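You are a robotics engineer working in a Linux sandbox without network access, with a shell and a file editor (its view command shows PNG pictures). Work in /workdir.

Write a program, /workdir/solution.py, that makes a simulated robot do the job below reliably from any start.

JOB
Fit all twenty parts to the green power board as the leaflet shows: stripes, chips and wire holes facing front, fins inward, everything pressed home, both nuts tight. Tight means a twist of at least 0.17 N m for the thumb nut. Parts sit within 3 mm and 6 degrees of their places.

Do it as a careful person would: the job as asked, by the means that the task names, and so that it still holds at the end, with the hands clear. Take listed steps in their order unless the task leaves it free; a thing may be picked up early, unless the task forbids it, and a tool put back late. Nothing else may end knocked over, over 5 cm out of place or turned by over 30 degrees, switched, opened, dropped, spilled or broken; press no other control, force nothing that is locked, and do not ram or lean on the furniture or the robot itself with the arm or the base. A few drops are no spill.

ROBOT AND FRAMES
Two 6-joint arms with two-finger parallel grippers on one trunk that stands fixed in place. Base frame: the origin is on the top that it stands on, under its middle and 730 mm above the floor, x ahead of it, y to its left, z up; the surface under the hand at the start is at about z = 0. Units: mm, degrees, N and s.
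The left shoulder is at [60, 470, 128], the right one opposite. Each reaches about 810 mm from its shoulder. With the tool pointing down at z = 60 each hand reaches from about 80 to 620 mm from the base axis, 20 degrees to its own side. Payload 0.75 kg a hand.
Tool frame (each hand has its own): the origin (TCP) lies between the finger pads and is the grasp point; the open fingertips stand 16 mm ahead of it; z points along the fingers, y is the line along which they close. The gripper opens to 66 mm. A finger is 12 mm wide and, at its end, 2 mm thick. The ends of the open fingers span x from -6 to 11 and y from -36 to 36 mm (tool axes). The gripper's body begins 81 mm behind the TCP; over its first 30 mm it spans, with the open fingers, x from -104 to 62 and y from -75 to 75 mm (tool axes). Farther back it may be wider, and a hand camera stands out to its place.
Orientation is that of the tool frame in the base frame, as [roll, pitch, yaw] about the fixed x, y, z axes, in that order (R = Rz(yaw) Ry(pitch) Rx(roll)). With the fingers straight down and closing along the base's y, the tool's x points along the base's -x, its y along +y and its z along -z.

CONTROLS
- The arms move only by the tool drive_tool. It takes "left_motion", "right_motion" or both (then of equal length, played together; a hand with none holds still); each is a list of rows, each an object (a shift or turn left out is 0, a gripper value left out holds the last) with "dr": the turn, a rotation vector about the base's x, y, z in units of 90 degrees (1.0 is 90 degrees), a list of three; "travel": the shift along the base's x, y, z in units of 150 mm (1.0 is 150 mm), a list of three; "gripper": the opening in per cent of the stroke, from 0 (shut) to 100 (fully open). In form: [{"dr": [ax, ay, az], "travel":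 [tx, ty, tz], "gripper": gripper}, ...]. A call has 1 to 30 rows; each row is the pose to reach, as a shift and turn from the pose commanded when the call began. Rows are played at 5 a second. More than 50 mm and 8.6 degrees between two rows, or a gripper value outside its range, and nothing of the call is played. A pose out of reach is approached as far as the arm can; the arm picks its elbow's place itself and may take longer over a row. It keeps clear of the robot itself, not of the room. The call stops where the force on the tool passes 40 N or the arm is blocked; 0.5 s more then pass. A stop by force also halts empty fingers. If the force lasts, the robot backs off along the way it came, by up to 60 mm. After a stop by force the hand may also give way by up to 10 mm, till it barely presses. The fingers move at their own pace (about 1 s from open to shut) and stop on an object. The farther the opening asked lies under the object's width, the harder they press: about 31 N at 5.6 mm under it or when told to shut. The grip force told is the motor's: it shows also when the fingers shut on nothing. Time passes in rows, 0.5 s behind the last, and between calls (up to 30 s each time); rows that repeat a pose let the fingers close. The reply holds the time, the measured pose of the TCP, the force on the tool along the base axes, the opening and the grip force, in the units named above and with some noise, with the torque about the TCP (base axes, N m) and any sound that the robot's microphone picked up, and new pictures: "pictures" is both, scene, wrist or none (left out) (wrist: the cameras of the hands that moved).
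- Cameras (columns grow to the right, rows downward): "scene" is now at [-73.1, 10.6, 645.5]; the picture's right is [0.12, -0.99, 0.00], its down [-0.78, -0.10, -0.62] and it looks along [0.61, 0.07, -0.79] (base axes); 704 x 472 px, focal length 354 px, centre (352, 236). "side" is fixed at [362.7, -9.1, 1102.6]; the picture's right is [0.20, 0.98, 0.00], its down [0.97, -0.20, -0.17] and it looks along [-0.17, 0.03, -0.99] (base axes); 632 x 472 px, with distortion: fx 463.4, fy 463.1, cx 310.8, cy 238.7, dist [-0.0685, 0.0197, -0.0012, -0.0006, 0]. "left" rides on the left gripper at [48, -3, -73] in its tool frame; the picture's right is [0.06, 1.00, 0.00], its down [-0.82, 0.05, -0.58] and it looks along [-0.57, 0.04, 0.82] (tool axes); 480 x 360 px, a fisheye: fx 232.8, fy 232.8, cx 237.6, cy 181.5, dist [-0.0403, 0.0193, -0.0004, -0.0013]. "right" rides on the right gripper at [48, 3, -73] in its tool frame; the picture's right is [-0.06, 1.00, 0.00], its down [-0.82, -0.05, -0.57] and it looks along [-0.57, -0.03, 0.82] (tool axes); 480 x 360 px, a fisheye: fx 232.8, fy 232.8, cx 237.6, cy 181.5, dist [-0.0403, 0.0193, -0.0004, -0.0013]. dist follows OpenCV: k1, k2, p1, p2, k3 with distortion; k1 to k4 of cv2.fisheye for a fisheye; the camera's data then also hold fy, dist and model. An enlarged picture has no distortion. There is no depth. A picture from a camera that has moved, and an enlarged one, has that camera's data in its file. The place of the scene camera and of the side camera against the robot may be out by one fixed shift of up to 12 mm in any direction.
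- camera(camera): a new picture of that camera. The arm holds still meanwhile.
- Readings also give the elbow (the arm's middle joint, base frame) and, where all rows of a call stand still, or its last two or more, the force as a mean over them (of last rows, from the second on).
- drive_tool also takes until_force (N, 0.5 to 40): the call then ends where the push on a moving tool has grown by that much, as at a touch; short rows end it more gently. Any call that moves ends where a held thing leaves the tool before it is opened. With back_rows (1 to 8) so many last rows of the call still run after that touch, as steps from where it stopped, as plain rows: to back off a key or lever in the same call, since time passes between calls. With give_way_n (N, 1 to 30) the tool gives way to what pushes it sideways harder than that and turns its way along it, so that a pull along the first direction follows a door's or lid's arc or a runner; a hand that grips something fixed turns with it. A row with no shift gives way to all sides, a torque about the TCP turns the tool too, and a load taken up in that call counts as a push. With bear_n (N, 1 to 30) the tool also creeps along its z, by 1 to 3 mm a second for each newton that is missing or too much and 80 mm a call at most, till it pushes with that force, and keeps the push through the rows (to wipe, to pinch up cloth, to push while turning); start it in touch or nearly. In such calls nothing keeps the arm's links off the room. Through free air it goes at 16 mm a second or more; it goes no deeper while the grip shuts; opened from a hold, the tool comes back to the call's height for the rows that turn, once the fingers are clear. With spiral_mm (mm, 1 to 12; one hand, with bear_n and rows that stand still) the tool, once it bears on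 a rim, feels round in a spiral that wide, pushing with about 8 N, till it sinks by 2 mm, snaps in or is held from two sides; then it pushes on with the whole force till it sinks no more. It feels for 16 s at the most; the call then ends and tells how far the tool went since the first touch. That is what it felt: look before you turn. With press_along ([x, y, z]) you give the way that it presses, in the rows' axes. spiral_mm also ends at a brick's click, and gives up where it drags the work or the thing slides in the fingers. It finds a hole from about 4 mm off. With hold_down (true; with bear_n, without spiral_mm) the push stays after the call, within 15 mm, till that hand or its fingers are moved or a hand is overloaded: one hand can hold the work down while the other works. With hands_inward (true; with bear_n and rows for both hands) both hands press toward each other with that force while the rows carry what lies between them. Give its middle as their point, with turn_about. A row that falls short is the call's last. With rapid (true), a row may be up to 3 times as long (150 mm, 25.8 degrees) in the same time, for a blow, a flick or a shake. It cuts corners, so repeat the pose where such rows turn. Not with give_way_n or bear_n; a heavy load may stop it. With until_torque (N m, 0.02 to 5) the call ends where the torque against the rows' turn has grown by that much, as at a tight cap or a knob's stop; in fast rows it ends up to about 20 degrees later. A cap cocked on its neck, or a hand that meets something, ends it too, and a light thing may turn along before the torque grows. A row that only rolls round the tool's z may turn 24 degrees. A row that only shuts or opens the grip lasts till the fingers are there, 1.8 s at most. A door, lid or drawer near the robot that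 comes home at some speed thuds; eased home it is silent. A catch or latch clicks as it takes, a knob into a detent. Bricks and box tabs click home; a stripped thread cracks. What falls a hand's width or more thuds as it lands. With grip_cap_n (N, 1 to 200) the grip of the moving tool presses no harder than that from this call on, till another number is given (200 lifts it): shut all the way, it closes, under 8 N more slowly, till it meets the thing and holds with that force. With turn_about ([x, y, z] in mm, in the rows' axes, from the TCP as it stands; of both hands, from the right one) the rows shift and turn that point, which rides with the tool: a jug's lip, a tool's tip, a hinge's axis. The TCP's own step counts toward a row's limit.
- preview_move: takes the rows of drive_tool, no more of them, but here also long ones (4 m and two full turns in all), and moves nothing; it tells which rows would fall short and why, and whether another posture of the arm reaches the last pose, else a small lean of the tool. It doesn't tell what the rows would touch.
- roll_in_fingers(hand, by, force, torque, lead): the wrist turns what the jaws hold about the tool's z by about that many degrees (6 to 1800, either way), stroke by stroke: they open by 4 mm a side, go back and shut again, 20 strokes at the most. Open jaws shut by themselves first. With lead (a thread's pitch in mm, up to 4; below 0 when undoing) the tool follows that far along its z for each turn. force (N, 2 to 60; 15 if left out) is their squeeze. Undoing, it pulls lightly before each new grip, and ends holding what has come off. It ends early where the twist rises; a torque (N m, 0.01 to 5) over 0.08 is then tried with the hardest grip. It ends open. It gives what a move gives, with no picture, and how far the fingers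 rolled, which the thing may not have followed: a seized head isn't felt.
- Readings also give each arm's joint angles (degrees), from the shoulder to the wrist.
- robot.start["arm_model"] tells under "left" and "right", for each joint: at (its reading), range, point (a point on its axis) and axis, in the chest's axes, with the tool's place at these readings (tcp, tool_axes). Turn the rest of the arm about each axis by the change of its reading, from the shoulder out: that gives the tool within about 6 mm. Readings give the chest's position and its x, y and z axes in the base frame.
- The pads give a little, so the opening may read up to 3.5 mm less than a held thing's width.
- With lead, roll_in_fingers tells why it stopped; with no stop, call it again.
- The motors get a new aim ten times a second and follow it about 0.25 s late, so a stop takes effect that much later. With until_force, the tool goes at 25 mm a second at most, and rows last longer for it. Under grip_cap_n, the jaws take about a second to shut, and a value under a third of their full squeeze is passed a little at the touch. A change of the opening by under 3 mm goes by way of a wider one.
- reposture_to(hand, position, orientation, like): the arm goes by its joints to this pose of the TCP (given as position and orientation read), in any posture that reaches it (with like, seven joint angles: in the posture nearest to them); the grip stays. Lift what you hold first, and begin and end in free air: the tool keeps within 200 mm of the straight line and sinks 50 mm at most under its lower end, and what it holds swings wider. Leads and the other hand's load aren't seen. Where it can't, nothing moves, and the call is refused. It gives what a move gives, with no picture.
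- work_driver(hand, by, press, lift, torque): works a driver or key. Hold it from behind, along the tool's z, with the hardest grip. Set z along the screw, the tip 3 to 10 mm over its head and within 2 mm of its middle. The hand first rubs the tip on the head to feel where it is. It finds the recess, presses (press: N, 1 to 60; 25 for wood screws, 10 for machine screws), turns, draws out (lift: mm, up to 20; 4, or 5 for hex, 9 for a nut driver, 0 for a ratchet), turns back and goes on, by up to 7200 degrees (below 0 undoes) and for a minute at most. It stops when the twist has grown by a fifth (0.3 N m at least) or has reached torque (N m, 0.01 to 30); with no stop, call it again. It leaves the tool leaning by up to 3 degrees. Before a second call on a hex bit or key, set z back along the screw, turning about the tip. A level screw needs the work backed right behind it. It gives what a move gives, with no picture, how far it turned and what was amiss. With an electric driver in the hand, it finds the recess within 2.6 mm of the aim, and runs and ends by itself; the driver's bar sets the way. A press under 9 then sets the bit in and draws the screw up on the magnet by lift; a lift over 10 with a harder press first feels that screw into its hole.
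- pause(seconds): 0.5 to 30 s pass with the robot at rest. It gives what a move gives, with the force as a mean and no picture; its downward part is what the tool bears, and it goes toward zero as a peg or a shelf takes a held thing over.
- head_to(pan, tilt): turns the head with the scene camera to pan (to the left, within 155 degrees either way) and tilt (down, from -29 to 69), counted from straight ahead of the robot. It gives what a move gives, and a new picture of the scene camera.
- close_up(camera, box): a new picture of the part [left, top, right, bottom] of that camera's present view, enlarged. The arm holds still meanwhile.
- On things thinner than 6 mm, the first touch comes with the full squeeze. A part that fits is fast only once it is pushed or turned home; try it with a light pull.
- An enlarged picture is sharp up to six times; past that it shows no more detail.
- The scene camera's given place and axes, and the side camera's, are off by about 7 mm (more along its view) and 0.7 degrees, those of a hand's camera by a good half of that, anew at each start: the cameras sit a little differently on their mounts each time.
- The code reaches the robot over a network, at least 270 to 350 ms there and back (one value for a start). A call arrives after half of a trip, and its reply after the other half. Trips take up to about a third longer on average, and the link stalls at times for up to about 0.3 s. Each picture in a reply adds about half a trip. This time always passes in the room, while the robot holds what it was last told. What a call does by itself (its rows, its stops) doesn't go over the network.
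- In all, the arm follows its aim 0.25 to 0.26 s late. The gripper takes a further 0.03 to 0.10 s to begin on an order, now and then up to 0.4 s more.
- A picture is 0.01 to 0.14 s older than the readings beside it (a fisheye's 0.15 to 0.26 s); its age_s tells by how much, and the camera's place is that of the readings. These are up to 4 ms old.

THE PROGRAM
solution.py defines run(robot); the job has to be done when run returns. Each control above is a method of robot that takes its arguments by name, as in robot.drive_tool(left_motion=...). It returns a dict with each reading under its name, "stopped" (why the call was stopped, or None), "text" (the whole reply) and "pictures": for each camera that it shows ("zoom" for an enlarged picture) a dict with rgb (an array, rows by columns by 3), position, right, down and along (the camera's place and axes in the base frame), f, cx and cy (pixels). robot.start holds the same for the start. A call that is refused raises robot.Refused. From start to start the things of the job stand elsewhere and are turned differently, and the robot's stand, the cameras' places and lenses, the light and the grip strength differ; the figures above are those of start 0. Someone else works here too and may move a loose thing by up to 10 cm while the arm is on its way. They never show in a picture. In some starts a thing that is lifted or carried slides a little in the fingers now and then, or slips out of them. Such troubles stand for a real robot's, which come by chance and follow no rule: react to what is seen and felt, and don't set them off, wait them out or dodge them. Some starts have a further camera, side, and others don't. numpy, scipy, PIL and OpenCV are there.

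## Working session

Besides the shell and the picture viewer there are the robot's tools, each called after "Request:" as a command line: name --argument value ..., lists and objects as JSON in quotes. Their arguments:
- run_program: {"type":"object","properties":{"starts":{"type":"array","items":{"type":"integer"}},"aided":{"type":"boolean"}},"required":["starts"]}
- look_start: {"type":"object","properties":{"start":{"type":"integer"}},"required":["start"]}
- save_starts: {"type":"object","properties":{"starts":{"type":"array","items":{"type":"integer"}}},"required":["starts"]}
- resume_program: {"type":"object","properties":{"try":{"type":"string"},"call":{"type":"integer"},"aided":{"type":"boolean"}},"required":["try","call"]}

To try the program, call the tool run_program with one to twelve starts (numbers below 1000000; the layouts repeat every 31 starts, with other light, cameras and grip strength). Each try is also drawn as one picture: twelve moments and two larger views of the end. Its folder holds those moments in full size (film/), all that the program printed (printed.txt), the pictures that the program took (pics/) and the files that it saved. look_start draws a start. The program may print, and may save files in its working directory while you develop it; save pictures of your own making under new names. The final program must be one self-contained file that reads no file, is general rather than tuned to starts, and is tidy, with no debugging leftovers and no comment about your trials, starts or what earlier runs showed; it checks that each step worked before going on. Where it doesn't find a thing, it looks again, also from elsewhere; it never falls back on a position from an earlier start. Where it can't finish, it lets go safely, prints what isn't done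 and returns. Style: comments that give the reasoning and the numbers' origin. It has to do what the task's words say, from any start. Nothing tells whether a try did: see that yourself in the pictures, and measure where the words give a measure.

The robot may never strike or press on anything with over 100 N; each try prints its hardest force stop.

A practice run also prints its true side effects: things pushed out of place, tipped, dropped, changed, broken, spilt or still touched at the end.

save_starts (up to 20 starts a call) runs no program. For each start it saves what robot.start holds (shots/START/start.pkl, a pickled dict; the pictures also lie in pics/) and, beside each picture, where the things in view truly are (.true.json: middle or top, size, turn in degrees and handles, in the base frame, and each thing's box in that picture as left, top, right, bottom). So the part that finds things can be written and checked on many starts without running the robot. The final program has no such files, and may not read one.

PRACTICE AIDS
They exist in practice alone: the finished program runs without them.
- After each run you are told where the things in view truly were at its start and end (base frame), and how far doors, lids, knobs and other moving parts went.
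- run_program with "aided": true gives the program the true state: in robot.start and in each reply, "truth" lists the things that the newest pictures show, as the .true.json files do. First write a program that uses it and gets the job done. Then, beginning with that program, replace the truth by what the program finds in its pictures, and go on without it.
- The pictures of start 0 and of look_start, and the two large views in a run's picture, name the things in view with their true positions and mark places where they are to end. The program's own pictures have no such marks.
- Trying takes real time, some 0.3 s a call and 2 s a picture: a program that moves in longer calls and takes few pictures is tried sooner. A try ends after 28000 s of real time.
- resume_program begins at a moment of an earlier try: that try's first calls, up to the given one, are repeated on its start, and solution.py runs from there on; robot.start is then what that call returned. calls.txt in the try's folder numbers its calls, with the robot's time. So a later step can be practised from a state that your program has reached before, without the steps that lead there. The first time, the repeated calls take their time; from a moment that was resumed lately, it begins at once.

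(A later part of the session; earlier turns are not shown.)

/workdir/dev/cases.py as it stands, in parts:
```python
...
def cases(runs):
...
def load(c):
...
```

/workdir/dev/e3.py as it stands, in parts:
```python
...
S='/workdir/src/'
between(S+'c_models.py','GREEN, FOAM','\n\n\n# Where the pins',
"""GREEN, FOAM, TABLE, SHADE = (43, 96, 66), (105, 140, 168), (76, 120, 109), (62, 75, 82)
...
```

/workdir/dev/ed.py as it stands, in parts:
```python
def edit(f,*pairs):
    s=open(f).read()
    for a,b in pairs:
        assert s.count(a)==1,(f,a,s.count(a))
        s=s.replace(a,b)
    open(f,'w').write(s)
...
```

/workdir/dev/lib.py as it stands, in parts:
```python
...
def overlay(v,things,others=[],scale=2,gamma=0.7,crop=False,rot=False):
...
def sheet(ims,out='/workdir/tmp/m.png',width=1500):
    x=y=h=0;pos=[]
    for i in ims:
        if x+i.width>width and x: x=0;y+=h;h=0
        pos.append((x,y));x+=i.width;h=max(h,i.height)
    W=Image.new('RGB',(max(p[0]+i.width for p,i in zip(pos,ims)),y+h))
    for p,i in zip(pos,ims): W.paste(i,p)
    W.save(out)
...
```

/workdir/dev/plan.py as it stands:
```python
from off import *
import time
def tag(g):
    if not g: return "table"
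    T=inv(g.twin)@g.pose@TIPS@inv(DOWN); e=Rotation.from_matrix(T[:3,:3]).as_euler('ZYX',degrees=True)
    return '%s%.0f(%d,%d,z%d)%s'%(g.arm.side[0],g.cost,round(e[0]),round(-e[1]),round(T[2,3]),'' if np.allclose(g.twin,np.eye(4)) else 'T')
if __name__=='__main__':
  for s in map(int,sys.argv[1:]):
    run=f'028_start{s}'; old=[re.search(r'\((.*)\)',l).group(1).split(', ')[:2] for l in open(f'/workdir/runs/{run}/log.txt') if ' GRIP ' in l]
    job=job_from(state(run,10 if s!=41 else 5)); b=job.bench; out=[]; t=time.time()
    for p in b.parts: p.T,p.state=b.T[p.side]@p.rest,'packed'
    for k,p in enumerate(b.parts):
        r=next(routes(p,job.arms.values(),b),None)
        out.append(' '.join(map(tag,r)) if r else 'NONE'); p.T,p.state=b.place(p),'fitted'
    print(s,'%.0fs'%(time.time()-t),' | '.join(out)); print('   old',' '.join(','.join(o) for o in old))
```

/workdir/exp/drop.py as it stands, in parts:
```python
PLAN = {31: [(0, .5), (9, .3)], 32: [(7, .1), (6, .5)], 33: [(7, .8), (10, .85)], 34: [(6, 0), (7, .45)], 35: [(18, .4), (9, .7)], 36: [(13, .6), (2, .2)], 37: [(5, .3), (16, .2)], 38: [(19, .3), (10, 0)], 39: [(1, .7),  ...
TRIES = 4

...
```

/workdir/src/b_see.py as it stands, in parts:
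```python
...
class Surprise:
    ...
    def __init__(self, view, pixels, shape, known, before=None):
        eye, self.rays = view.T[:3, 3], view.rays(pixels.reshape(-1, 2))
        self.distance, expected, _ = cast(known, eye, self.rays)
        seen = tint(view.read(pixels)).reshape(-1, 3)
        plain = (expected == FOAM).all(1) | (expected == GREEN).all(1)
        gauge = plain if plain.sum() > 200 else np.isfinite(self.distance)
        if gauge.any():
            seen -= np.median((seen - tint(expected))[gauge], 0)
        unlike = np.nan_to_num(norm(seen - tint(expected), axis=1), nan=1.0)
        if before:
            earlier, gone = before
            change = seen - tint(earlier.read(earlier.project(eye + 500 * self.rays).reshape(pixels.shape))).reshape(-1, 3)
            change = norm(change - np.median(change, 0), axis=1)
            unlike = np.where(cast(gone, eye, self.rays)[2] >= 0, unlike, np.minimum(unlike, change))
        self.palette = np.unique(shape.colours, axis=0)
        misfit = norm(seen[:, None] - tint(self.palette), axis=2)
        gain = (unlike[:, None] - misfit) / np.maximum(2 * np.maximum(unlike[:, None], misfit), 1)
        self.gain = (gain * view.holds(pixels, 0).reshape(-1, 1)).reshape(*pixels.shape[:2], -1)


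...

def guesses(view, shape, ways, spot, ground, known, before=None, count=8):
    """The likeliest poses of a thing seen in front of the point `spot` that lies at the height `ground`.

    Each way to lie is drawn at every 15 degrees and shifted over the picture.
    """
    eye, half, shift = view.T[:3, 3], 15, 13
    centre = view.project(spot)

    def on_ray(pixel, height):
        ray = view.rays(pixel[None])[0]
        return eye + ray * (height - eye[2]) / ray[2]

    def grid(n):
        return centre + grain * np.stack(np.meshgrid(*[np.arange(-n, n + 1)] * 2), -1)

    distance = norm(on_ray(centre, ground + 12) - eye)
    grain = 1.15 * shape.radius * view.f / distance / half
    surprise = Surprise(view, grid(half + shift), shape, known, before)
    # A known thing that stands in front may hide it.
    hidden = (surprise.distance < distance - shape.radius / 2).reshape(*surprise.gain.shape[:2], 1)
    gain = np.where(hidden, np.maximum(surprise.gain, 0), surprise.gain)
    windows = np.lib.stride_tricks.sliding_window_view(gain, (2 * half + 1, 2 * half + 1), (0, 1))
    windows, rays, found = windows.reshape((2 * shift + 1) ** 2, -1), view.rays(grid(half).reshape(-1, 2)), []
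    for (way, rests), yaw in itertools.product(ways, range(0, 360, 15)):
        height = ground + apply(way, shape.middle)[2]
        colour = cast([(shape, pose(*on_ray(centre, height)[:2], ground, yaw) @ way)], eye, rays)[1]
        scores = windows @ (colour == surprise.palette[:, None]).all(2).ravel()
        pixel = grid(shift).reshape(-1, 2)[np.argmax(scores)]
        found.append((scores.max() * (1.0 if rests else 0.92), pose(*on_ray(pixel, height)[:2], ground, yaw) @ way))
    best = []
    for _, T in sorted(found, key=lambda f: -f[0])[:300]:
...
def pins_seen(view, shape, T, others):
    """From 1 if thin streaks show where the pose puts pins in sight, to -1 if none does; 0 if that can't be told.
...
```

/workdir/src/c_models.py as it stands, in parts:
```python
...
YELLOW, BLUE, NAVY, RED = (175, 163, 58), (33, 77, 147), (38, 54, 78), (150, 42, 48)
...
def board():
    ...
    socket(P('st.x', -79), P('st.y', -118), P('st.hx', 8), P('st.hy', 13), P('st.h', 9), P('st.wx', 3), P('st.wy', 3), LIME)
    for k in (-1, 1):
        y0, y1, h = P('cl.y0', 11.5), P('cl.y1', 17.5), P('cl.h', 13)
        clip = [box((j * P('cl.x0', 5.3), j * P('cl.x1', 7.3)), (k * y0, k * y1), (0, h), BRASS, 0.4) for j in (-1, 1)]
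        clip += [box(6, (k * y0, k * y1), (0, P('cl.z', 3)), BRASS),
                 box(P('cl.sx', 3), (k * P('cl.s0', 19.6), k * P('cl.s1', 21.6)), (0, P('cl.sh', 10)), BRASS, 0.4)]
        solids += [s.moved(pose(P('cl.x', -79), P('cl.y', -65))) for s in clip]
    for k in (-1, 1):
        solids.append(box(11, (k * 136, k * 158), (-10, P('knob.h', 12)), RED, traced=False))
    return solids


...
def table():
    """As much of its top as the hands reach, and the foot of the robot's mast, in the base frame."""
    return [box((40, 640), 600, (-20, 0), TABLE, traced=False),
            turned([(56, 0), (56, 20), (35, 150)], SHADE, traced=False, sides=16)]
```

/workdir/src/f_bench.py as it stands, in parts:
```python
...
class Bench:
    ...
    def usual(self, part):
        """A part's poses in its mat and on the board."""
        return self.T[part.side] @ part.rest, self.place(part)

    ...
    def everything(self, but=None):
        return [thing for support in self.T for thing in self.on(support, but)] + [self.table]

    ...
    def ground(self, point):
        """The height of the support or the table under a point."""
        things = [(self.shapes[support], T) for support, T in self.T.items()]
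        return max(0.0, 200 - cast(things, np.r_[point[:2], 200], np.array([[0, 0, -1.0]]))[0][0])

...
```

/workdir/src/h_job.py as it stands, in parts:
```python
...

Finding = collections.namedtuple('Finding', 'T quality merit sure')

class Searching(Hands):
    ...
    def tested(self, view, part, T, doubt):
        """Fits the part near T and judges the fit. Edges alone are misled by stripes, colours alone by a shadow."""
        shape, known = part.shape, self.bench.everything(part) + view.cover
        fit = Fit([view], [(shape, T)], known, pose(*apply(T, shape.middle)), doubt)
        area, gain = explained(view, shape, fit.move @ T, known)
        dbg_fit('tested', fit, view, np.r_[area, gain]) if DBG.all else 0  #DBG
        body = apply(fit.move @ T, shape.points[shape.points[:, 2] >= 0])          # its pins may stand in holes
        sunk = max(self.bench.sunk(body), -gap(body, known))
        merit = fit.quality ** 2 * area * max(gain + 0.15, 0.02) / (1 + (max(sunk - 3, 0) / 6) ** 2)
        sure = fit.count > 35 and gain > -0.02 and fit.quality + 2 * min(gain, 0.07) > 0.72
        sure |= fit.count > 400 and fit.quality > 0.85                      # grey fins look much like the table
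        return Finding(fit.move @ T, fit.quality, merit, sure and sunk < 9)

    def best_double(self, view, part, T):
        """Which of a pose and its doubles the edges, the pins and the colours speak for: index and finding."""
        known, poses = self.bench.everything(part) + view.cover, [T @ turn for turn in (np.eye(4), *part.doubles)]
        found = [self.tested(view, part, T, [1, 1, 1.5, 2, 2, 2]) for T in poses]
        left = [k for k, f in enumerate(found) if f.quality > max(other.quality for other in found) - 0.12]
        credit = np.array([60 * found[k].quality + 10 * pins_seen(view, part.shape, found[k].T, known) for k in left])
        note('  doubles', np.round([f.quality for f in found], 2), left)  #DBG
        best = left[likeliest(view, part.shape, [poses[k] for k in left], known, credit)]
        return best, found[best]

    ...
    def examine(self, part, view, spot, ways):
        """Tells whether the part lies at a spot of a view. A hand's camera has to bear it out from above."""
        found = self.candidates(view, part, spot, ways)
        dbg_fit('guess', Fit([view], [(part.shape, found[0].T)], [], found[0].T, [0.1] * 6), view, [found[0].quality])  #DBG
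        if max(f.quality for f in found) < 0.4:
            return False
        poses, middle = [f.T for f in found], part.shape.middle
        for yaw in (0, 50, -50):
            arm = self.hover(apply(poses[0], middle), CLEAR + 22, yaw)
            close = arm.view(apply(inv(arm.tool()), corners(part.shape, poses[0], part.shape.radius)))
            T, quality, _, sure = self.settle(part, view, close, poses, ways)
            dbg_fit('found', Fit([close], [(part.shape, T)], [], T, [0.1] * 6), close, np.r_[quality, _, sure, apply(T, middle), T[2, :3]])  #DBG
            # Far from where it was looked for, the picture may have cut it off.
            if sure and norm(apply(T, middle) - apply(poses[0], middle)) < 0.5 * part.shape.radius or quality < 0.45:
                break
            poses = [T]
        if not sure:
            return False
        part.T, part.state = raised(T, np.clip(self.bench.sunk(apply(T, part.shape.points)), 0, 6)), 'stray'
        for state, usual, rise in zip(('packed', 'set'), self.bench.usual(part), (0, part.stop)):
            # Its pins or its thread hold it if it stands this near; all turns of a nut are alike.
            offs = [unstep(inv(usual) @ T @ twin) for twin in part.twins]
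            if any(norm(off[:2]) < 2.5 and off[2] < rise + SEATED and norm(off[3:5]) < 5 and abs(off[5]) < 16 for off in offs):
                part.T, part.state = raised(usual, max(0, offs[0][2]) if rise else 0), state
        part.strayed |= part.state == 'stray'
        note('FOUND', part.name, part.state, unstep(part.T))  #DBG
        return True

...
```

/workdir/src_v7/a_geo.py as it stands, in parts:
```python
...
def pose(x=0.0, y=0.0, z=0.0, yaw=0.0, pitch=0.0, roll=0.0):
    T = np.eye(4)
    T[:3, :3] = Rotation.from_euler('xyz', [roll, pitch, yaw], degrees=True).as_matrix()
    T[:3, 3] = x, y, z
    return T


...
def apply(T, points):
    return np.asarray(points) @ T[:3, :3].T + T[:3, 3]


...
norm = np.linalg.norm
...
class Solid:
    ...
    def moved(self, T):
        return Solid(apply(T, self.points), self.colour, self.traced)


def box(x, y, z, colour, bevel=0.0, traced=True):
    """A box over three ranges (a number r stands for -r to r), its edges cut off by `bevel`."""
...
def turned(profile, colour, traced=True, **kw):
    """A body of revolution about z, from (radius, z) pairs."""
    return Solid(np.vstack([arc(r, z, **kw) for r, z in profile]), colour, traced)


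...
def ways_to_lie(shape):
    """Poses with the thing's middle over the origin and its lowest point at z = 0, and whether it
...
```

```bash
cd /workdir/dev; cat ed.py; cat > e4.py <<'E'
from ed import *
edit('c_models',"""        solids.append(box(11, (k * 136, k * 158), (-10, P('knob.h', 12)), RED, traced=False))""",
"""        solids += [box(11, (k * 136, k * 158), (-10, 8), (105, 112, 125), traced=False),          # the jig's clamps
                   turned([(8, 8), (8, 12)], RED, traced=False, sides=12).moved(pose(0, k * 147))]""")
edit('c_models',"box((40, 640), 600,","box((-60, 640), 600,")
edit('b_see',"axis=1), nan=1.0)","axis=1), nan=0.3)")
edit('b_see',"""    gain = np.where(hidden, np.maximum(surprise.gain, 0), surprise.gain)
""","""    gain = np.where(hidden, np.maximum(surprise.gain, 0), surprise.gain)
    gain = (gain + gain.max(2, keepdims=True)) / 2          # the grid is too coarse to hit a fin's colour each time
""")
edit('b_see',"def guesses(view, shape, ways, spot, ground, known, before=None, count=8):","def guesses(view, shape, ways, spot, ground, known, count=8):")
edit('b_see',"grid(half + shift), shape, known, before)","grid(half + shift), shape, known)")
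edit('h_job',"'T quality merit sure')","'T quality sunk merit sure')")
edit('h_job',"""        body = apply(fit.move @ T, shape.points[shape.points[:, 2] >= 0])          # its pins may stand in holes
""","""        in_holes = any(norm((usual - fit.move @ T)[:3, 3]) < 8 for usual in self.bench.usual(part))
        body = apply(fit.move @ T, shape.points[shape.points[:, 2] >= 0] if in_holes else shape.points)
""")
edit('h_job',"return Finding(fit.move @ T, fit.quality, merit, sure and sunk < 9)","return Finding(fit.move @ T, fit.quality, sunk, merit, sure and sunk < 10)")
edit('h_job',"""        credit = np.array([60 * found[k].quality + 10 * pins_seen(view, part.shape, found[k].T, known) for k in left])
""","""        credit = np.array([60 * f.quality - 2 * max(f.sunk - 2, 0) + 10 * pins_seen(view, part.shape, f.T, known)
                           for f in (found[k] for k in left)])
""")
edit('h_job',"T, quality, _, sure = self.settle","T, quality, _, _, sure = self.settle")
edit('h_job',"for f in found) < 0.4:","for f in found) < 0.3:")
E
python e4.py; cp ../tmp/loc38.txt ../tmp/loc38a.txt; timeout 570 python bench_loc.py 038 > ../tmp/loc38.txt 2>&1; cp ../tmp/m.png ../tmp/loc38.png; sort -n ../tmp/loc38.txt | cut -c1-110
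```

```text
def edit(f,*pairs):
    s=open(f).read()
    for a,b in pairs:
        assert s.count(a)==1,(f,a,s.count(a))
        s=s.replace(a,b)
    open(f,'w').write(s)
def between(f,a,b,new):
    s=open(f).read(); i=s.index(a); j=s.index(b,i); open(f,'w').write(s[:i]+new+s[j:])
0 relay OK head q0.91 g0.31 | q0.88 m277 g0.32 sunk 2.9 [ 254. -215.   26.] [ 0.   0.1 -1. ] 6s
1 relay OK head q0.95 g0.30 | q0.82 m266 g0.33 sunk 1.2 [ 253. -214.   28.] [ 0. -0. -1.] 6s
2 relay OK head q0.92 g0.30 | q0.82 m266 g0.32 sunk 2.2 [ 253. -215.   28.] [ 0.  -0.2 -1. ] 6s
3 relay OK head q0.96 g0.27 | q0.96 m392 g0.33 sunk 2.4 [186.  88.  12.] [0. 0. 1.] 6s
4 rear heat si OK head q0.79 g0.12 | q0.83 m756 g0.11 sunk 0.2 [294. 390.  42.] [ 0.4  0.  -0.9] 11s
5 rear heat si OK head q0.79 g0.07 | q0.94 m826 g0.14 sunk 1.4 [285. 385.  37.] [-0.  0. -1.] 11s
6 rear heat si OK head q0.77 g0.09 | q0.92 m831 g0.14 sunk 7.2 [285. 384.  31.] [-0. -0.  1.] 11s
7 large transf OK head q0.95 g0.35 | q0.99 m1732 g0.37 sunk -0.1 [ 417. -199.   36.] [-1.  0. -0.] 6s
8 ring choke OK head q0.83 g0.16 | q0.89 m287 g0.15 sunk 1.0 [ 517. -108.   21.] [-0.   0.6 -0.8] 10s
9 ring choke OK head q0.83 g0.16 | q0.89 m227 g0.12 sunk 0.4 [ 516. -108.   22.] [-0.   0.6 -0.8] 9s
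10 large transf OK head q0.97 g0.29 | q0.94 m1242 g0.32 sunk -0.8 [369. -63.  48.] [-0. -0.  1.] 7s
11 front heat s OK head q0.91 g0.28 | q0.87 m1654 g0.42 sunk 1.2 [322. -14.  45.] [-0. -0. -1.] 10s
12 ring choke OK head q0.78 g0.20 | q0.68 m239 g0.19 sunk 2.6 [ 426. -358.   23.] [-1.  -0.  -0.1] 9s
13 large transf OK head q0.90 g0.35 | q0.86 m1072 g0.33 sunk -3.2 [ 441. -121.   29.] [0. 0. 1.] 6s
14 red card OK head q0.97 g0.42 | q1.00 m633 g0.39 sunk 0.7 [ 310. -202.   34.] [ 0.3 -0.   0.9] 4s
15 red card OK head q0.61 g0.40 | q0.85 m818 g0.40 sunk 0.6 [138. -88.   6.] [ 1.   0.1 -0.3] 4s
16 rear heat si OK head q0.19 g0.02 | q0.74 m582 g0.06 sunk -9.1 [341. 203.  31.] [-0.9  0.   0.4] 11s
17 rear heat si OK head q0.19 g0.02 | q0.92 m1393 g0.16 sunk 0.5 [356. 209.  15.] [-1.   0.   0.1] 11s
18 rear heat si OK head q0.99 g0.16 | q1.00 m1338 g0.10 sunk 4.1 [133.  75.  12.] [-1.   0.  -0.1] 10s
19 rear heat si OK head q0.99 g0.15 | q1.00 m1079 g0.08 sunk 5.1 [134.  81.  11.] [-1.  -0.  -0.1] 10s
20 rear heat si OK head q0.96 g0.14 | q1.00 m1424 g0.09 sunk 3.6 [133.  82.  13.] [-1.   0.  -0.1] 10s
21 left thumb n -- head q0.88 g0.25 | q0.53 m34 g0.12 sunk -4.1 [385. 248.  31.] [-0.9  0.3 -0.3] 4s
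22 left thumb n OK head q0.92 g0.32 | q0.90 m167 g0.34 sunk -1.0 [178.  83.  13.] [-0.9  0.3 -0. ] 4s
23 left thumb n OK head q1.00 g0.33 | q0.89 m160 g0.35 sunk -3.9 [174.  82.  16.] [-0.9  0.5 -0. ] 4s
24 left thumb n OK head q0.97 g0.34 | q0.88 m158 g0.35 sunk -3.4 [173.  81.  15.] [-1.   0.2 -0. ] 4s
25 fuse OK head q0.91 g0.16 | q0.86 m100 g0.13 sunk 0.4 [ 265. -174.    5.] [ 1. -0. -0.] 3s
26 fuse OK head q0.83 g0.18 | q0.83 m112 g0.20 sunk 2.3 [ 132. -133.    3.] [-1.   0.   0.2] 4s
27 fuse OK head q0.83 g0.18 | q0.86 m119 g0.19 sunk 2.6 [ 132. -133.    3.] [-1.   0.   0.2] 3s
28 fuse OK head q0.83 g0.18 | q0.81 m106 g0.20 sunk 2.4 [ 133. -133.    3.] [-1.   0.   0.2] 4s
29 striped capa OK head q0.84 g0.31 | q0.87 m605 g0.30 sunk 1.6 [196. 417.  28.] [-0.2 -1.  -0. ] 8s
30 striped capa OK head q0.86 g0.31 | q0.88 m624 g0.31 sunk 1.8 [195. 417.  28.] [-0.2 -1.  -0. ] 7s
31 striped capa OK head q0.87 g0.30 | q0.83 m561 g0.31 sunk 2.4 [195. 417.  27.] [-0.2 -1.  -0. ] 7s
32 striped capa OK head q0.88 g0.23 | q0.85 m546 g0.29 sunk 0.6 [245. 375.  29.] [0.8 0.7 0. ] 7s
33 blue card OK head q0.80 g0.34 | q0.80 m842 g0.35 sunk 1.8 [ 243. -160.    4.] [ 1.  -0.   0.1] 4s
34 blue card OK head q0.80 g0.35 | q0.77 m779 g0.34 sunk 2.2 [ 242. -160.    7.] [ 1.  -0.1  0.1] 3s
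35 blue card OK head q0.81 g0.33 | q0.83 m869 g0.33 sunk 1.0 [ 269. -161.    9.] [ 1.  -0.1  0.1] 3s
36 blue card OK head q0.81 g0.33 | q0.80 m832 g0.33 sunk 2.1 [ 280. -162.    8.] [ 1.  -0.1  0.1] 3s
37 front heat s OK head q0.79 g0.04 | q1.00 m1351 g0.15 sunk 5.5 [362. 301.  25.] [-1.  -0.  -0.1] 8s
38 front heat s OK head q0.79 g0.04 | q0.91 m1343 g0.14 sunk 1.9 [359. 308.  28.] [-1.  0. -0.] 8s
39 front heat s OK head q0.99 g0.14 | q1.00 m1571 g-0.02 sunk 1.4 [121.  83.  14.] [-1.  0. -0.] 7s
40 small transf OK head q0.84 g0.28 | q0.72 m213 g0.30 sunk 0.1 [198. -51.  13.] [-1.  -0.1 -0.1] 4s
41 fan OK head q0.95 g0.34 | q0.95 m1235 g0.28 sunk 0.4 [458. 241.  18.] [ 0.1  0.9 -0.3] 3s
42 large transf OK head q0.99 g0.38 | q0.99 m1755 g0.39 sunk 0.1 [ 336. -292.   36.] [-1.  -0.  -0.1] 5s
43 rear heat si -- head q0.08 g-0.04 | q0.25 m6 g-0.12 sunk -3.0 [119. 423.  52.] [ 0.1 -1.  -0.1] 8s
44 rear heat si OK head q0.39 g0.01 | q0.78 m333 g0.05 sunk 1.7 [370. 224.  46.] [0.6 0.8 0.2] 8s
45 rear heat si -- head q0.17 g0.05 | q0.46 m128 g0.08 sunk -3.9 [361. 212.  52.] [ 0.5 -0.8 -0.1] 8s
46 rear heat si -- head q0.18 g0.02 | q0.05 m6 g0.08 sunk 0.8 [ 41. 452.  33.] [-0.7 -0.3 -0.7] 8s
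47 rear heat si -- head q0.34 g-0.01 | q0.56 m198 g0.05 sunk 0.7 [366. 213.  45.] [0.5 0.6 0.6] 9s
48 rear heat si -- head q0.07 g-0.01 | q0.23 m4 g-0.11 sunk 7.0 [115. 430.  42.] [ 0.3 -0.9  0.1] 9s
49 rear heat si OK head q0.36 g0.00 | q0.74 m272 g0.06 sunk 5.9 [372. 222.  42.] [0.6 0.8 0.3] 8s
50 rear heat si -- head q0.17 g0.01 | q0.47 m99 g0.09 sunk 7.1 [365. 225.  50.] [ 0.5 -0.8  0.3] 8s
51 rear heat si -- head q0.16 g0.02 | q0.10 m1 g-0.11 sunk -2.3 [126. 433.  51.] [-0.  -1.   0.3] 8s
52 rear heat si -- head q0.34 g-0.01 | q0.59 m216 g0.05 sunk 1.3 [367. 213.  45.] [0.5 0.6 0.6] 8s
53 ring choke OK head q0.84 g0.20 | q0.76 m292 g0.19 sunk 0.9 [387.  12.  31.] [-1.   0.  -0.1] 8s
54 clamp bar OK head q0.99 g0.39 | q0.99 m2603 g0.40 sunk -0.5 [445. 273.  15.] [ 0.3 -0.1  0.9] 3s
55 rear heat si OK head q0.98 g0.24 | q1.00 m1972 g0.24 sunk 0.3 [366. 408.  29.] [-1.  -0.   0.2] 9s
56 rear heat si OK head q0.97 g0.17 | q1.00 m1363 g-0.04 sunk -0.5 [136. 141.  16.] [-1.  0. -0.] 8s
57 rear heat si -- head q0.25 g0.34 | q0.40 m127 g0.07 sunk 2.6 [ 52. 148.  23.] [ 0.3 -0.   1. ] 9s
58 terminal blo OK head q0.92 g0.14 | q0.89 m98 g0.10 sunk -0.3 [ 233. -149.   12.] [-0. -0. -1.] 4sTraceback (most recent call last):
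  File "/workdir/dev/e4.py", line 2, in <module>
    edit('c_models',"""        solids.append(box(11, (k * 136, k * 158), (-10, P('knob.h', 12)), RED, traced=False))""",
    ~~~~^^^^^^^^^^^^^^^^^^^^^^^^^^^^^^^^^^^^^^^^^^^^^^^^^^^^^^^^^^^^^^^^^^^^^^^^^^^^^^^^^^^^^^^^^^^^^^^^^^^^^^^^^^^^^^^^
    """        solids += [box(11, (k * 136, k * 158), (-10, 8), (105, 112, 125), traced=False),          # the jig's clamps
    ^^^^^^^^^^^^^^^^^^^^^^^^^^^^^^^^^^^^^^^^^^^^^^^^^^^^^^^^^^^^^^^^^^^^^^^^^^^^^^^^^^^^^^^^^^^^^^^^^^^^^^^^^^^^^^^^^^^^^^^
                       turned([(8, 8), (8, 12)], RED, traced=False, sides=12).moved(pose(0, k * 147))]""")
                       ^^^^^^^^^^^^^^^^^^^^^^^^^^^^^^^^^^^^^^^^^^^^^^^^^^^^^^^^^^^^^^^^^^^^^^^^^^^^^^^^^^^
  File "/workdir/dev/ed.py", line 2, in edit
    s=open(f).read()
      ~~~~^^^
FileNotFoundError: [Errno 2] No such file or directory: 'c_models'
```

```bash
cd /workdir/dev; cat >> ed.py <<'E'
def sub(name,a,b): edit(f'/workdir/src/{name}.py',(a,b))
E
sed -i "s/^edit(/sub(/" e4.py; python e4.py && timeout 570 python bench_loc.py 038 4 5 6 11 16 17 21 37 38 44 45 47 49 50 52 57 0 1 2 8 12 25 29 33 2>&1 | sort -n | cut -c1-110
```

```text
0 relay OK head q0.91 g0.31 | q0.88 m277 g0.32 sunk 2.9 [ 254. -215.   26.] [ 0.   0.1 -1. ] 6s
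1 relay OK head q0.95 g0.30 | q0.82 m266 g0.33 sunk 1.2 [ 253. -214.   28.] [ 0. -0. -1.] 6s
2 relay OK head q0.92 g0.30 | q0.82 m266 g0.32 sunk 2.2 [ 253. -215.   28.] [ 0.  -0.2 -1. ] 6s
4 rear heat si OK head q0.80 g0.10 | q0.83 m755 g0.11 sunk 0.2 [294. 390.  42.] [ 0.4  0.  -0.9] 8s
5 rear heat si OK head q0.81 g0.08 | q0.80 m599 g0.14 sunk 0.8 [284. 384.  39.] [-0. -0. -1.] 8s
6 rear heat si OK head q0.77 g0.09 | q0.94 m819 g0.14 sunk 1.2 [285. 384.  37.] [-0.  0. -1.] 9s
8 ring choke OK head q0.81 g0.16 | q0.90 m293 g0.15 sunk 1.1 [ 517. -108.   21.] [-0.   0.6 -0.8] 9s
11 front heat s OK head q0.91 g0.28 | q0.87 m1654 g0.42 sunk 1.2 [322. -14.  45.] [-0. -0. -1.] 8s
12 ring choke OK head q0.78 g0.20 | q0.67 m229 g0.19 sunk 2.5 [ 426. -359.   23.] [ 1.  -0.  -0.1] 10s
16 rear heat si OK head q0.99 g0.12 | q0.98 m1401 g0.18 sunk 3.2 [365. 211.  12.] [-1.  0.  0.] 10s
17 rear heat si OK head q0.99 g0.12 | q1.00 m1604 g0.16 sunk 0.9 [364. 209.  14.] [-1.   0.   0.1] 10s
21 left thumb n -- head q0.88 g0.25 | q0.57 m29 g0.20 sunk 7.3 [392. 251.  13.] [-1.   0.3  0.1] 4s
25 fuse OK head q0.88 g0.16 | q0.86 m100 g0.13 sunk 0.4 [ 265. -174.    5.] [ 1. -0. -0.] 3s
29 striped capa OK head q0.84 g0.31 | q0.85 m579 g0.31 sunk 3.3 [196. 417.  27.] [-0.2 -1.  -0.1] 7s
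33 blue card OK head q0.80 g0.34 | q0.85 m844 g0.38 sunk 2.8 [ 244. -160.    1.] [1.  0.  0.2] 4s
37 front heat s OK head q0.63 g0.03 | q1.00 m1329 g0.15 sunk 5.5 [362. 301.  25.] [-1.  -0.  -0.1] 11s
38 front heat s OK head q0.63 g0.03 | q0.98 m1692 g0.16 sunk 1.3 [353. 299.  28.] [-1. -0.  0.] 11s
44 rear heat si -- head q0.18 g0.04 | q0.48 m137 g0.09 sunk 1.0 [359. 234.  65.] [ 0.5  0.8 -0.4] 12s
45 rear heat si -- head q0.21 g0.01 | q0.25 m43 g-0.01 sunk -9.0 [358. 218.  55.] [-0.6  0.5  0.7] 10s
47 rear heat si -- head q0.20 g0.04 | q0.47 m130 g0.10 sunk -1.3 [358. 233.  65.] [ 0.5  0.8 -0.3] 12s
49 rear heat si -- head q0.19 g0.03 | q0.42 m98 g0.08 sunk -1.8 [360. 233.  65.] [ 0.5  0.8 -0.3] 12s
50 rear heat si -- head q0.21 g0.01 | q0.27 m59 g0.02 sunk -2.6 [364. 218.  33.] [-0.9  0.2  0.4] 11s
52 rear heat si -- head q0.18 g0.02 | q0.45 m123 g0.09 sunk -2.0 [358. 233.  66.] [ 0.5  0.8 -0.3] 12s
57 rear heat si OK head q0.94 g0.11 | q0.96 m978 g0.08 sunk 0.5 [ 59. 143.  15.] [1. 0. 0.] 11s
```

```bash
cd /workdir/dev; cat > one3.py <<'E'
import os; os.environ['OMP_NUM_THREADS']='1'
from cases import *
import sys,time
C=list(cases([os.path.basename(p) for p in sorted(glob.glob('/workdir/runs/'+sys.argv[1]+'_*')) if os.path.exists(p+'/log.txt')]))
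ims=[]
for k in map(int,sys.argv[2:]):
    job,part,view,close,spot=load(C[k]); ways=ways_to_lie(part.shape); known=job.bench.everything(part); print(k,C[k][:4],spot.round(),view.T[:3,3].round(),view.size)
    for v,s in ((view,spot),(close,np.array([368,222,0.]))):
        t=time.time(); G=guesses(v,part.shape,ways,s,job.bench.ground(s),known+v.cover,count=40); print(time.time()-t,len(G))
        F=[job.tested(v,part,T,[2,2,2,7,7,7]) for T in G]; print(time.time()-t)
        for i in np.argsort([-f.merit for f in F])[:4]:
            f=F[i]; print('  rank',i,'q%.2f m%.0f'%(f.quality,f.merit),apply(f.T,part.shape.middle).round(),f.T[2,:3].round(1))
            im=overlay(v,[(part.shape,f.T)],known,scale=1,crop=True); im.thumbnail((370,370)); ims.append(im)
sheet(ims,width=1510)
E
python one3.py 038 44 45
```

```text
44 ('038_start40', 'rear heat sink', 151, 154) [380. 196.   0.] [404. 259. 270.] [480 480]
4.161611318588257 40
12.23852014541626
  rank 23 q0.14 m34 [358. 241.  42.] [ 0.8 -0.1 -0.6]
  rank 8 q0.12 m29 [354. 241.  38.] [-0.7 -0.6  0.4]
  rank 36 q0.18 m27 [355. 238.  46.] [ 0.5 -0.5  0.7]
  rank 4 q0.18 m19 [357. 237.  45.] [ 0.4 -0.5  0.8]
2.9030492305755615 40
7.438743829727173
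  rank 4 q0.52 m65 [370. 229.  46.] [ 0.6 -0.6  0.5]
  rank 31 q0.38 m65 [370. 230.  48.] [-0.4  0.8  0.4]
  rank 11 q0.25 m44 [373. 224.  35.] [-0.8 -0.4 -0.5]
  rank 15 q0.26 m44 [358. 221.  40.] [-0.8  0.5  0.2]
45 ('038_start40', 'rear heat sink', 203, 206) [394. 262.  14.] [-73.  -1. 635.] [704 472]
2.555042266845703 40
8.683531284332275
  rank 30 q0.23 m38 [373. 225.  34.] [-1.   0.  -0.2]
  rank 22 q0.22 m33 [369. 226.  28.] [-1.  -0.1  0.2]
  rank 3 q0.21 m30 [365. 214.  30.] [-1.   0.   0.2]
  rank 2 q0.19 m29 [354. 214.  59.] [-0.6 -0.5 -0.6]
3.1681947708129883 40
8.645708322525024
  rank 20 q0.28 m62 [370. 218.  37.] [-0.8 -0.4 -0.4]
  rank 22 q0.30 m52 [361. 222.  45.] [-0.4  0.8  0.5]
  rank 39 q0.24 m50 [370. 216.  37.] [-0.9 -0.2 -0.4]
  rank 14 q0.26 m44 [379. 216.  26.] [-0.9 -0.1 -0.3]
```

View /workdir/tmp/m.png

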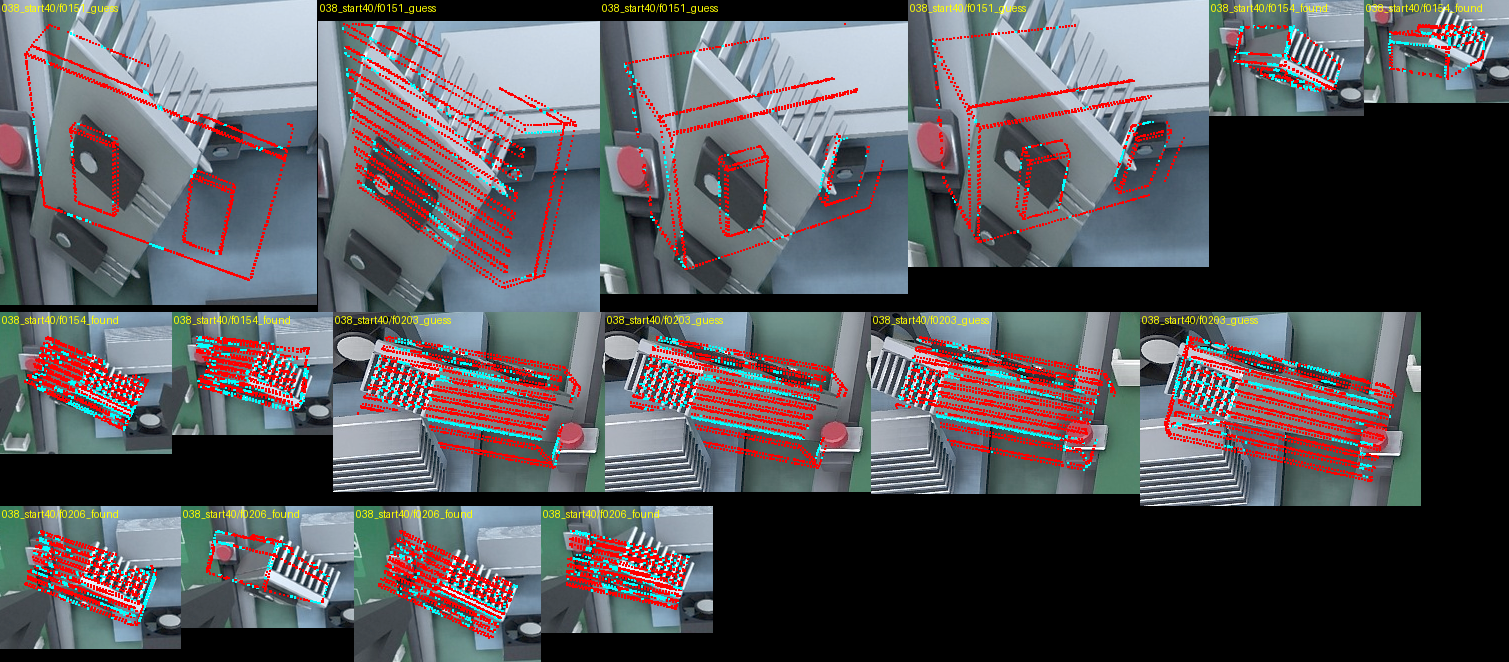

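```bash
cd /workdir; cat dev/plan2.py | head -30; ls tmp/*.txt; sed -i 's/^TRIES = 4/TRIES = 6/' exp/drop.py; python build.py exp/drop.py; cp -r src src_v8; cd dev; (nohup python plan2.py > ../tmp/plan2_new.txt 2>&1 &)
```

```text
from plan import *
import multiprocessing as mp
def one(s):
    run=f'036_start{s}'; old=[re.search(r'\((.*)\)',l).group(1).split(', ')[:2] for l in open(f'/workdir/runs/{run}/log.txt') if ' GRIP ' in l]
    job=job_from(state(run,9)); b=job.bench; out=[]; t=time.time()
    for p in b.parts: p.T,p.state=b.T[p.side]@p.rest,'packed'
    for k,p in enumerate(b.parts):
        r=next(routes(p,job.arms.values(),b),None)
        out.append(' '.join(map(tag,r)) if r else 'NONE'); p.T,p.state=b.place(p),'fitted'
    print(s,'%.0fs'%(time.time()-t),'|'.join(out),'\n   old',' '.join(o[0][1]+o[1] for o in old),flush=True)
with mp.Pool(2) as p: p.map(one,range(31,43),1)
tmp/h.txt
tmp/loc37.txt
tmp/loc38.txt
tmp/loc38a.txt
```

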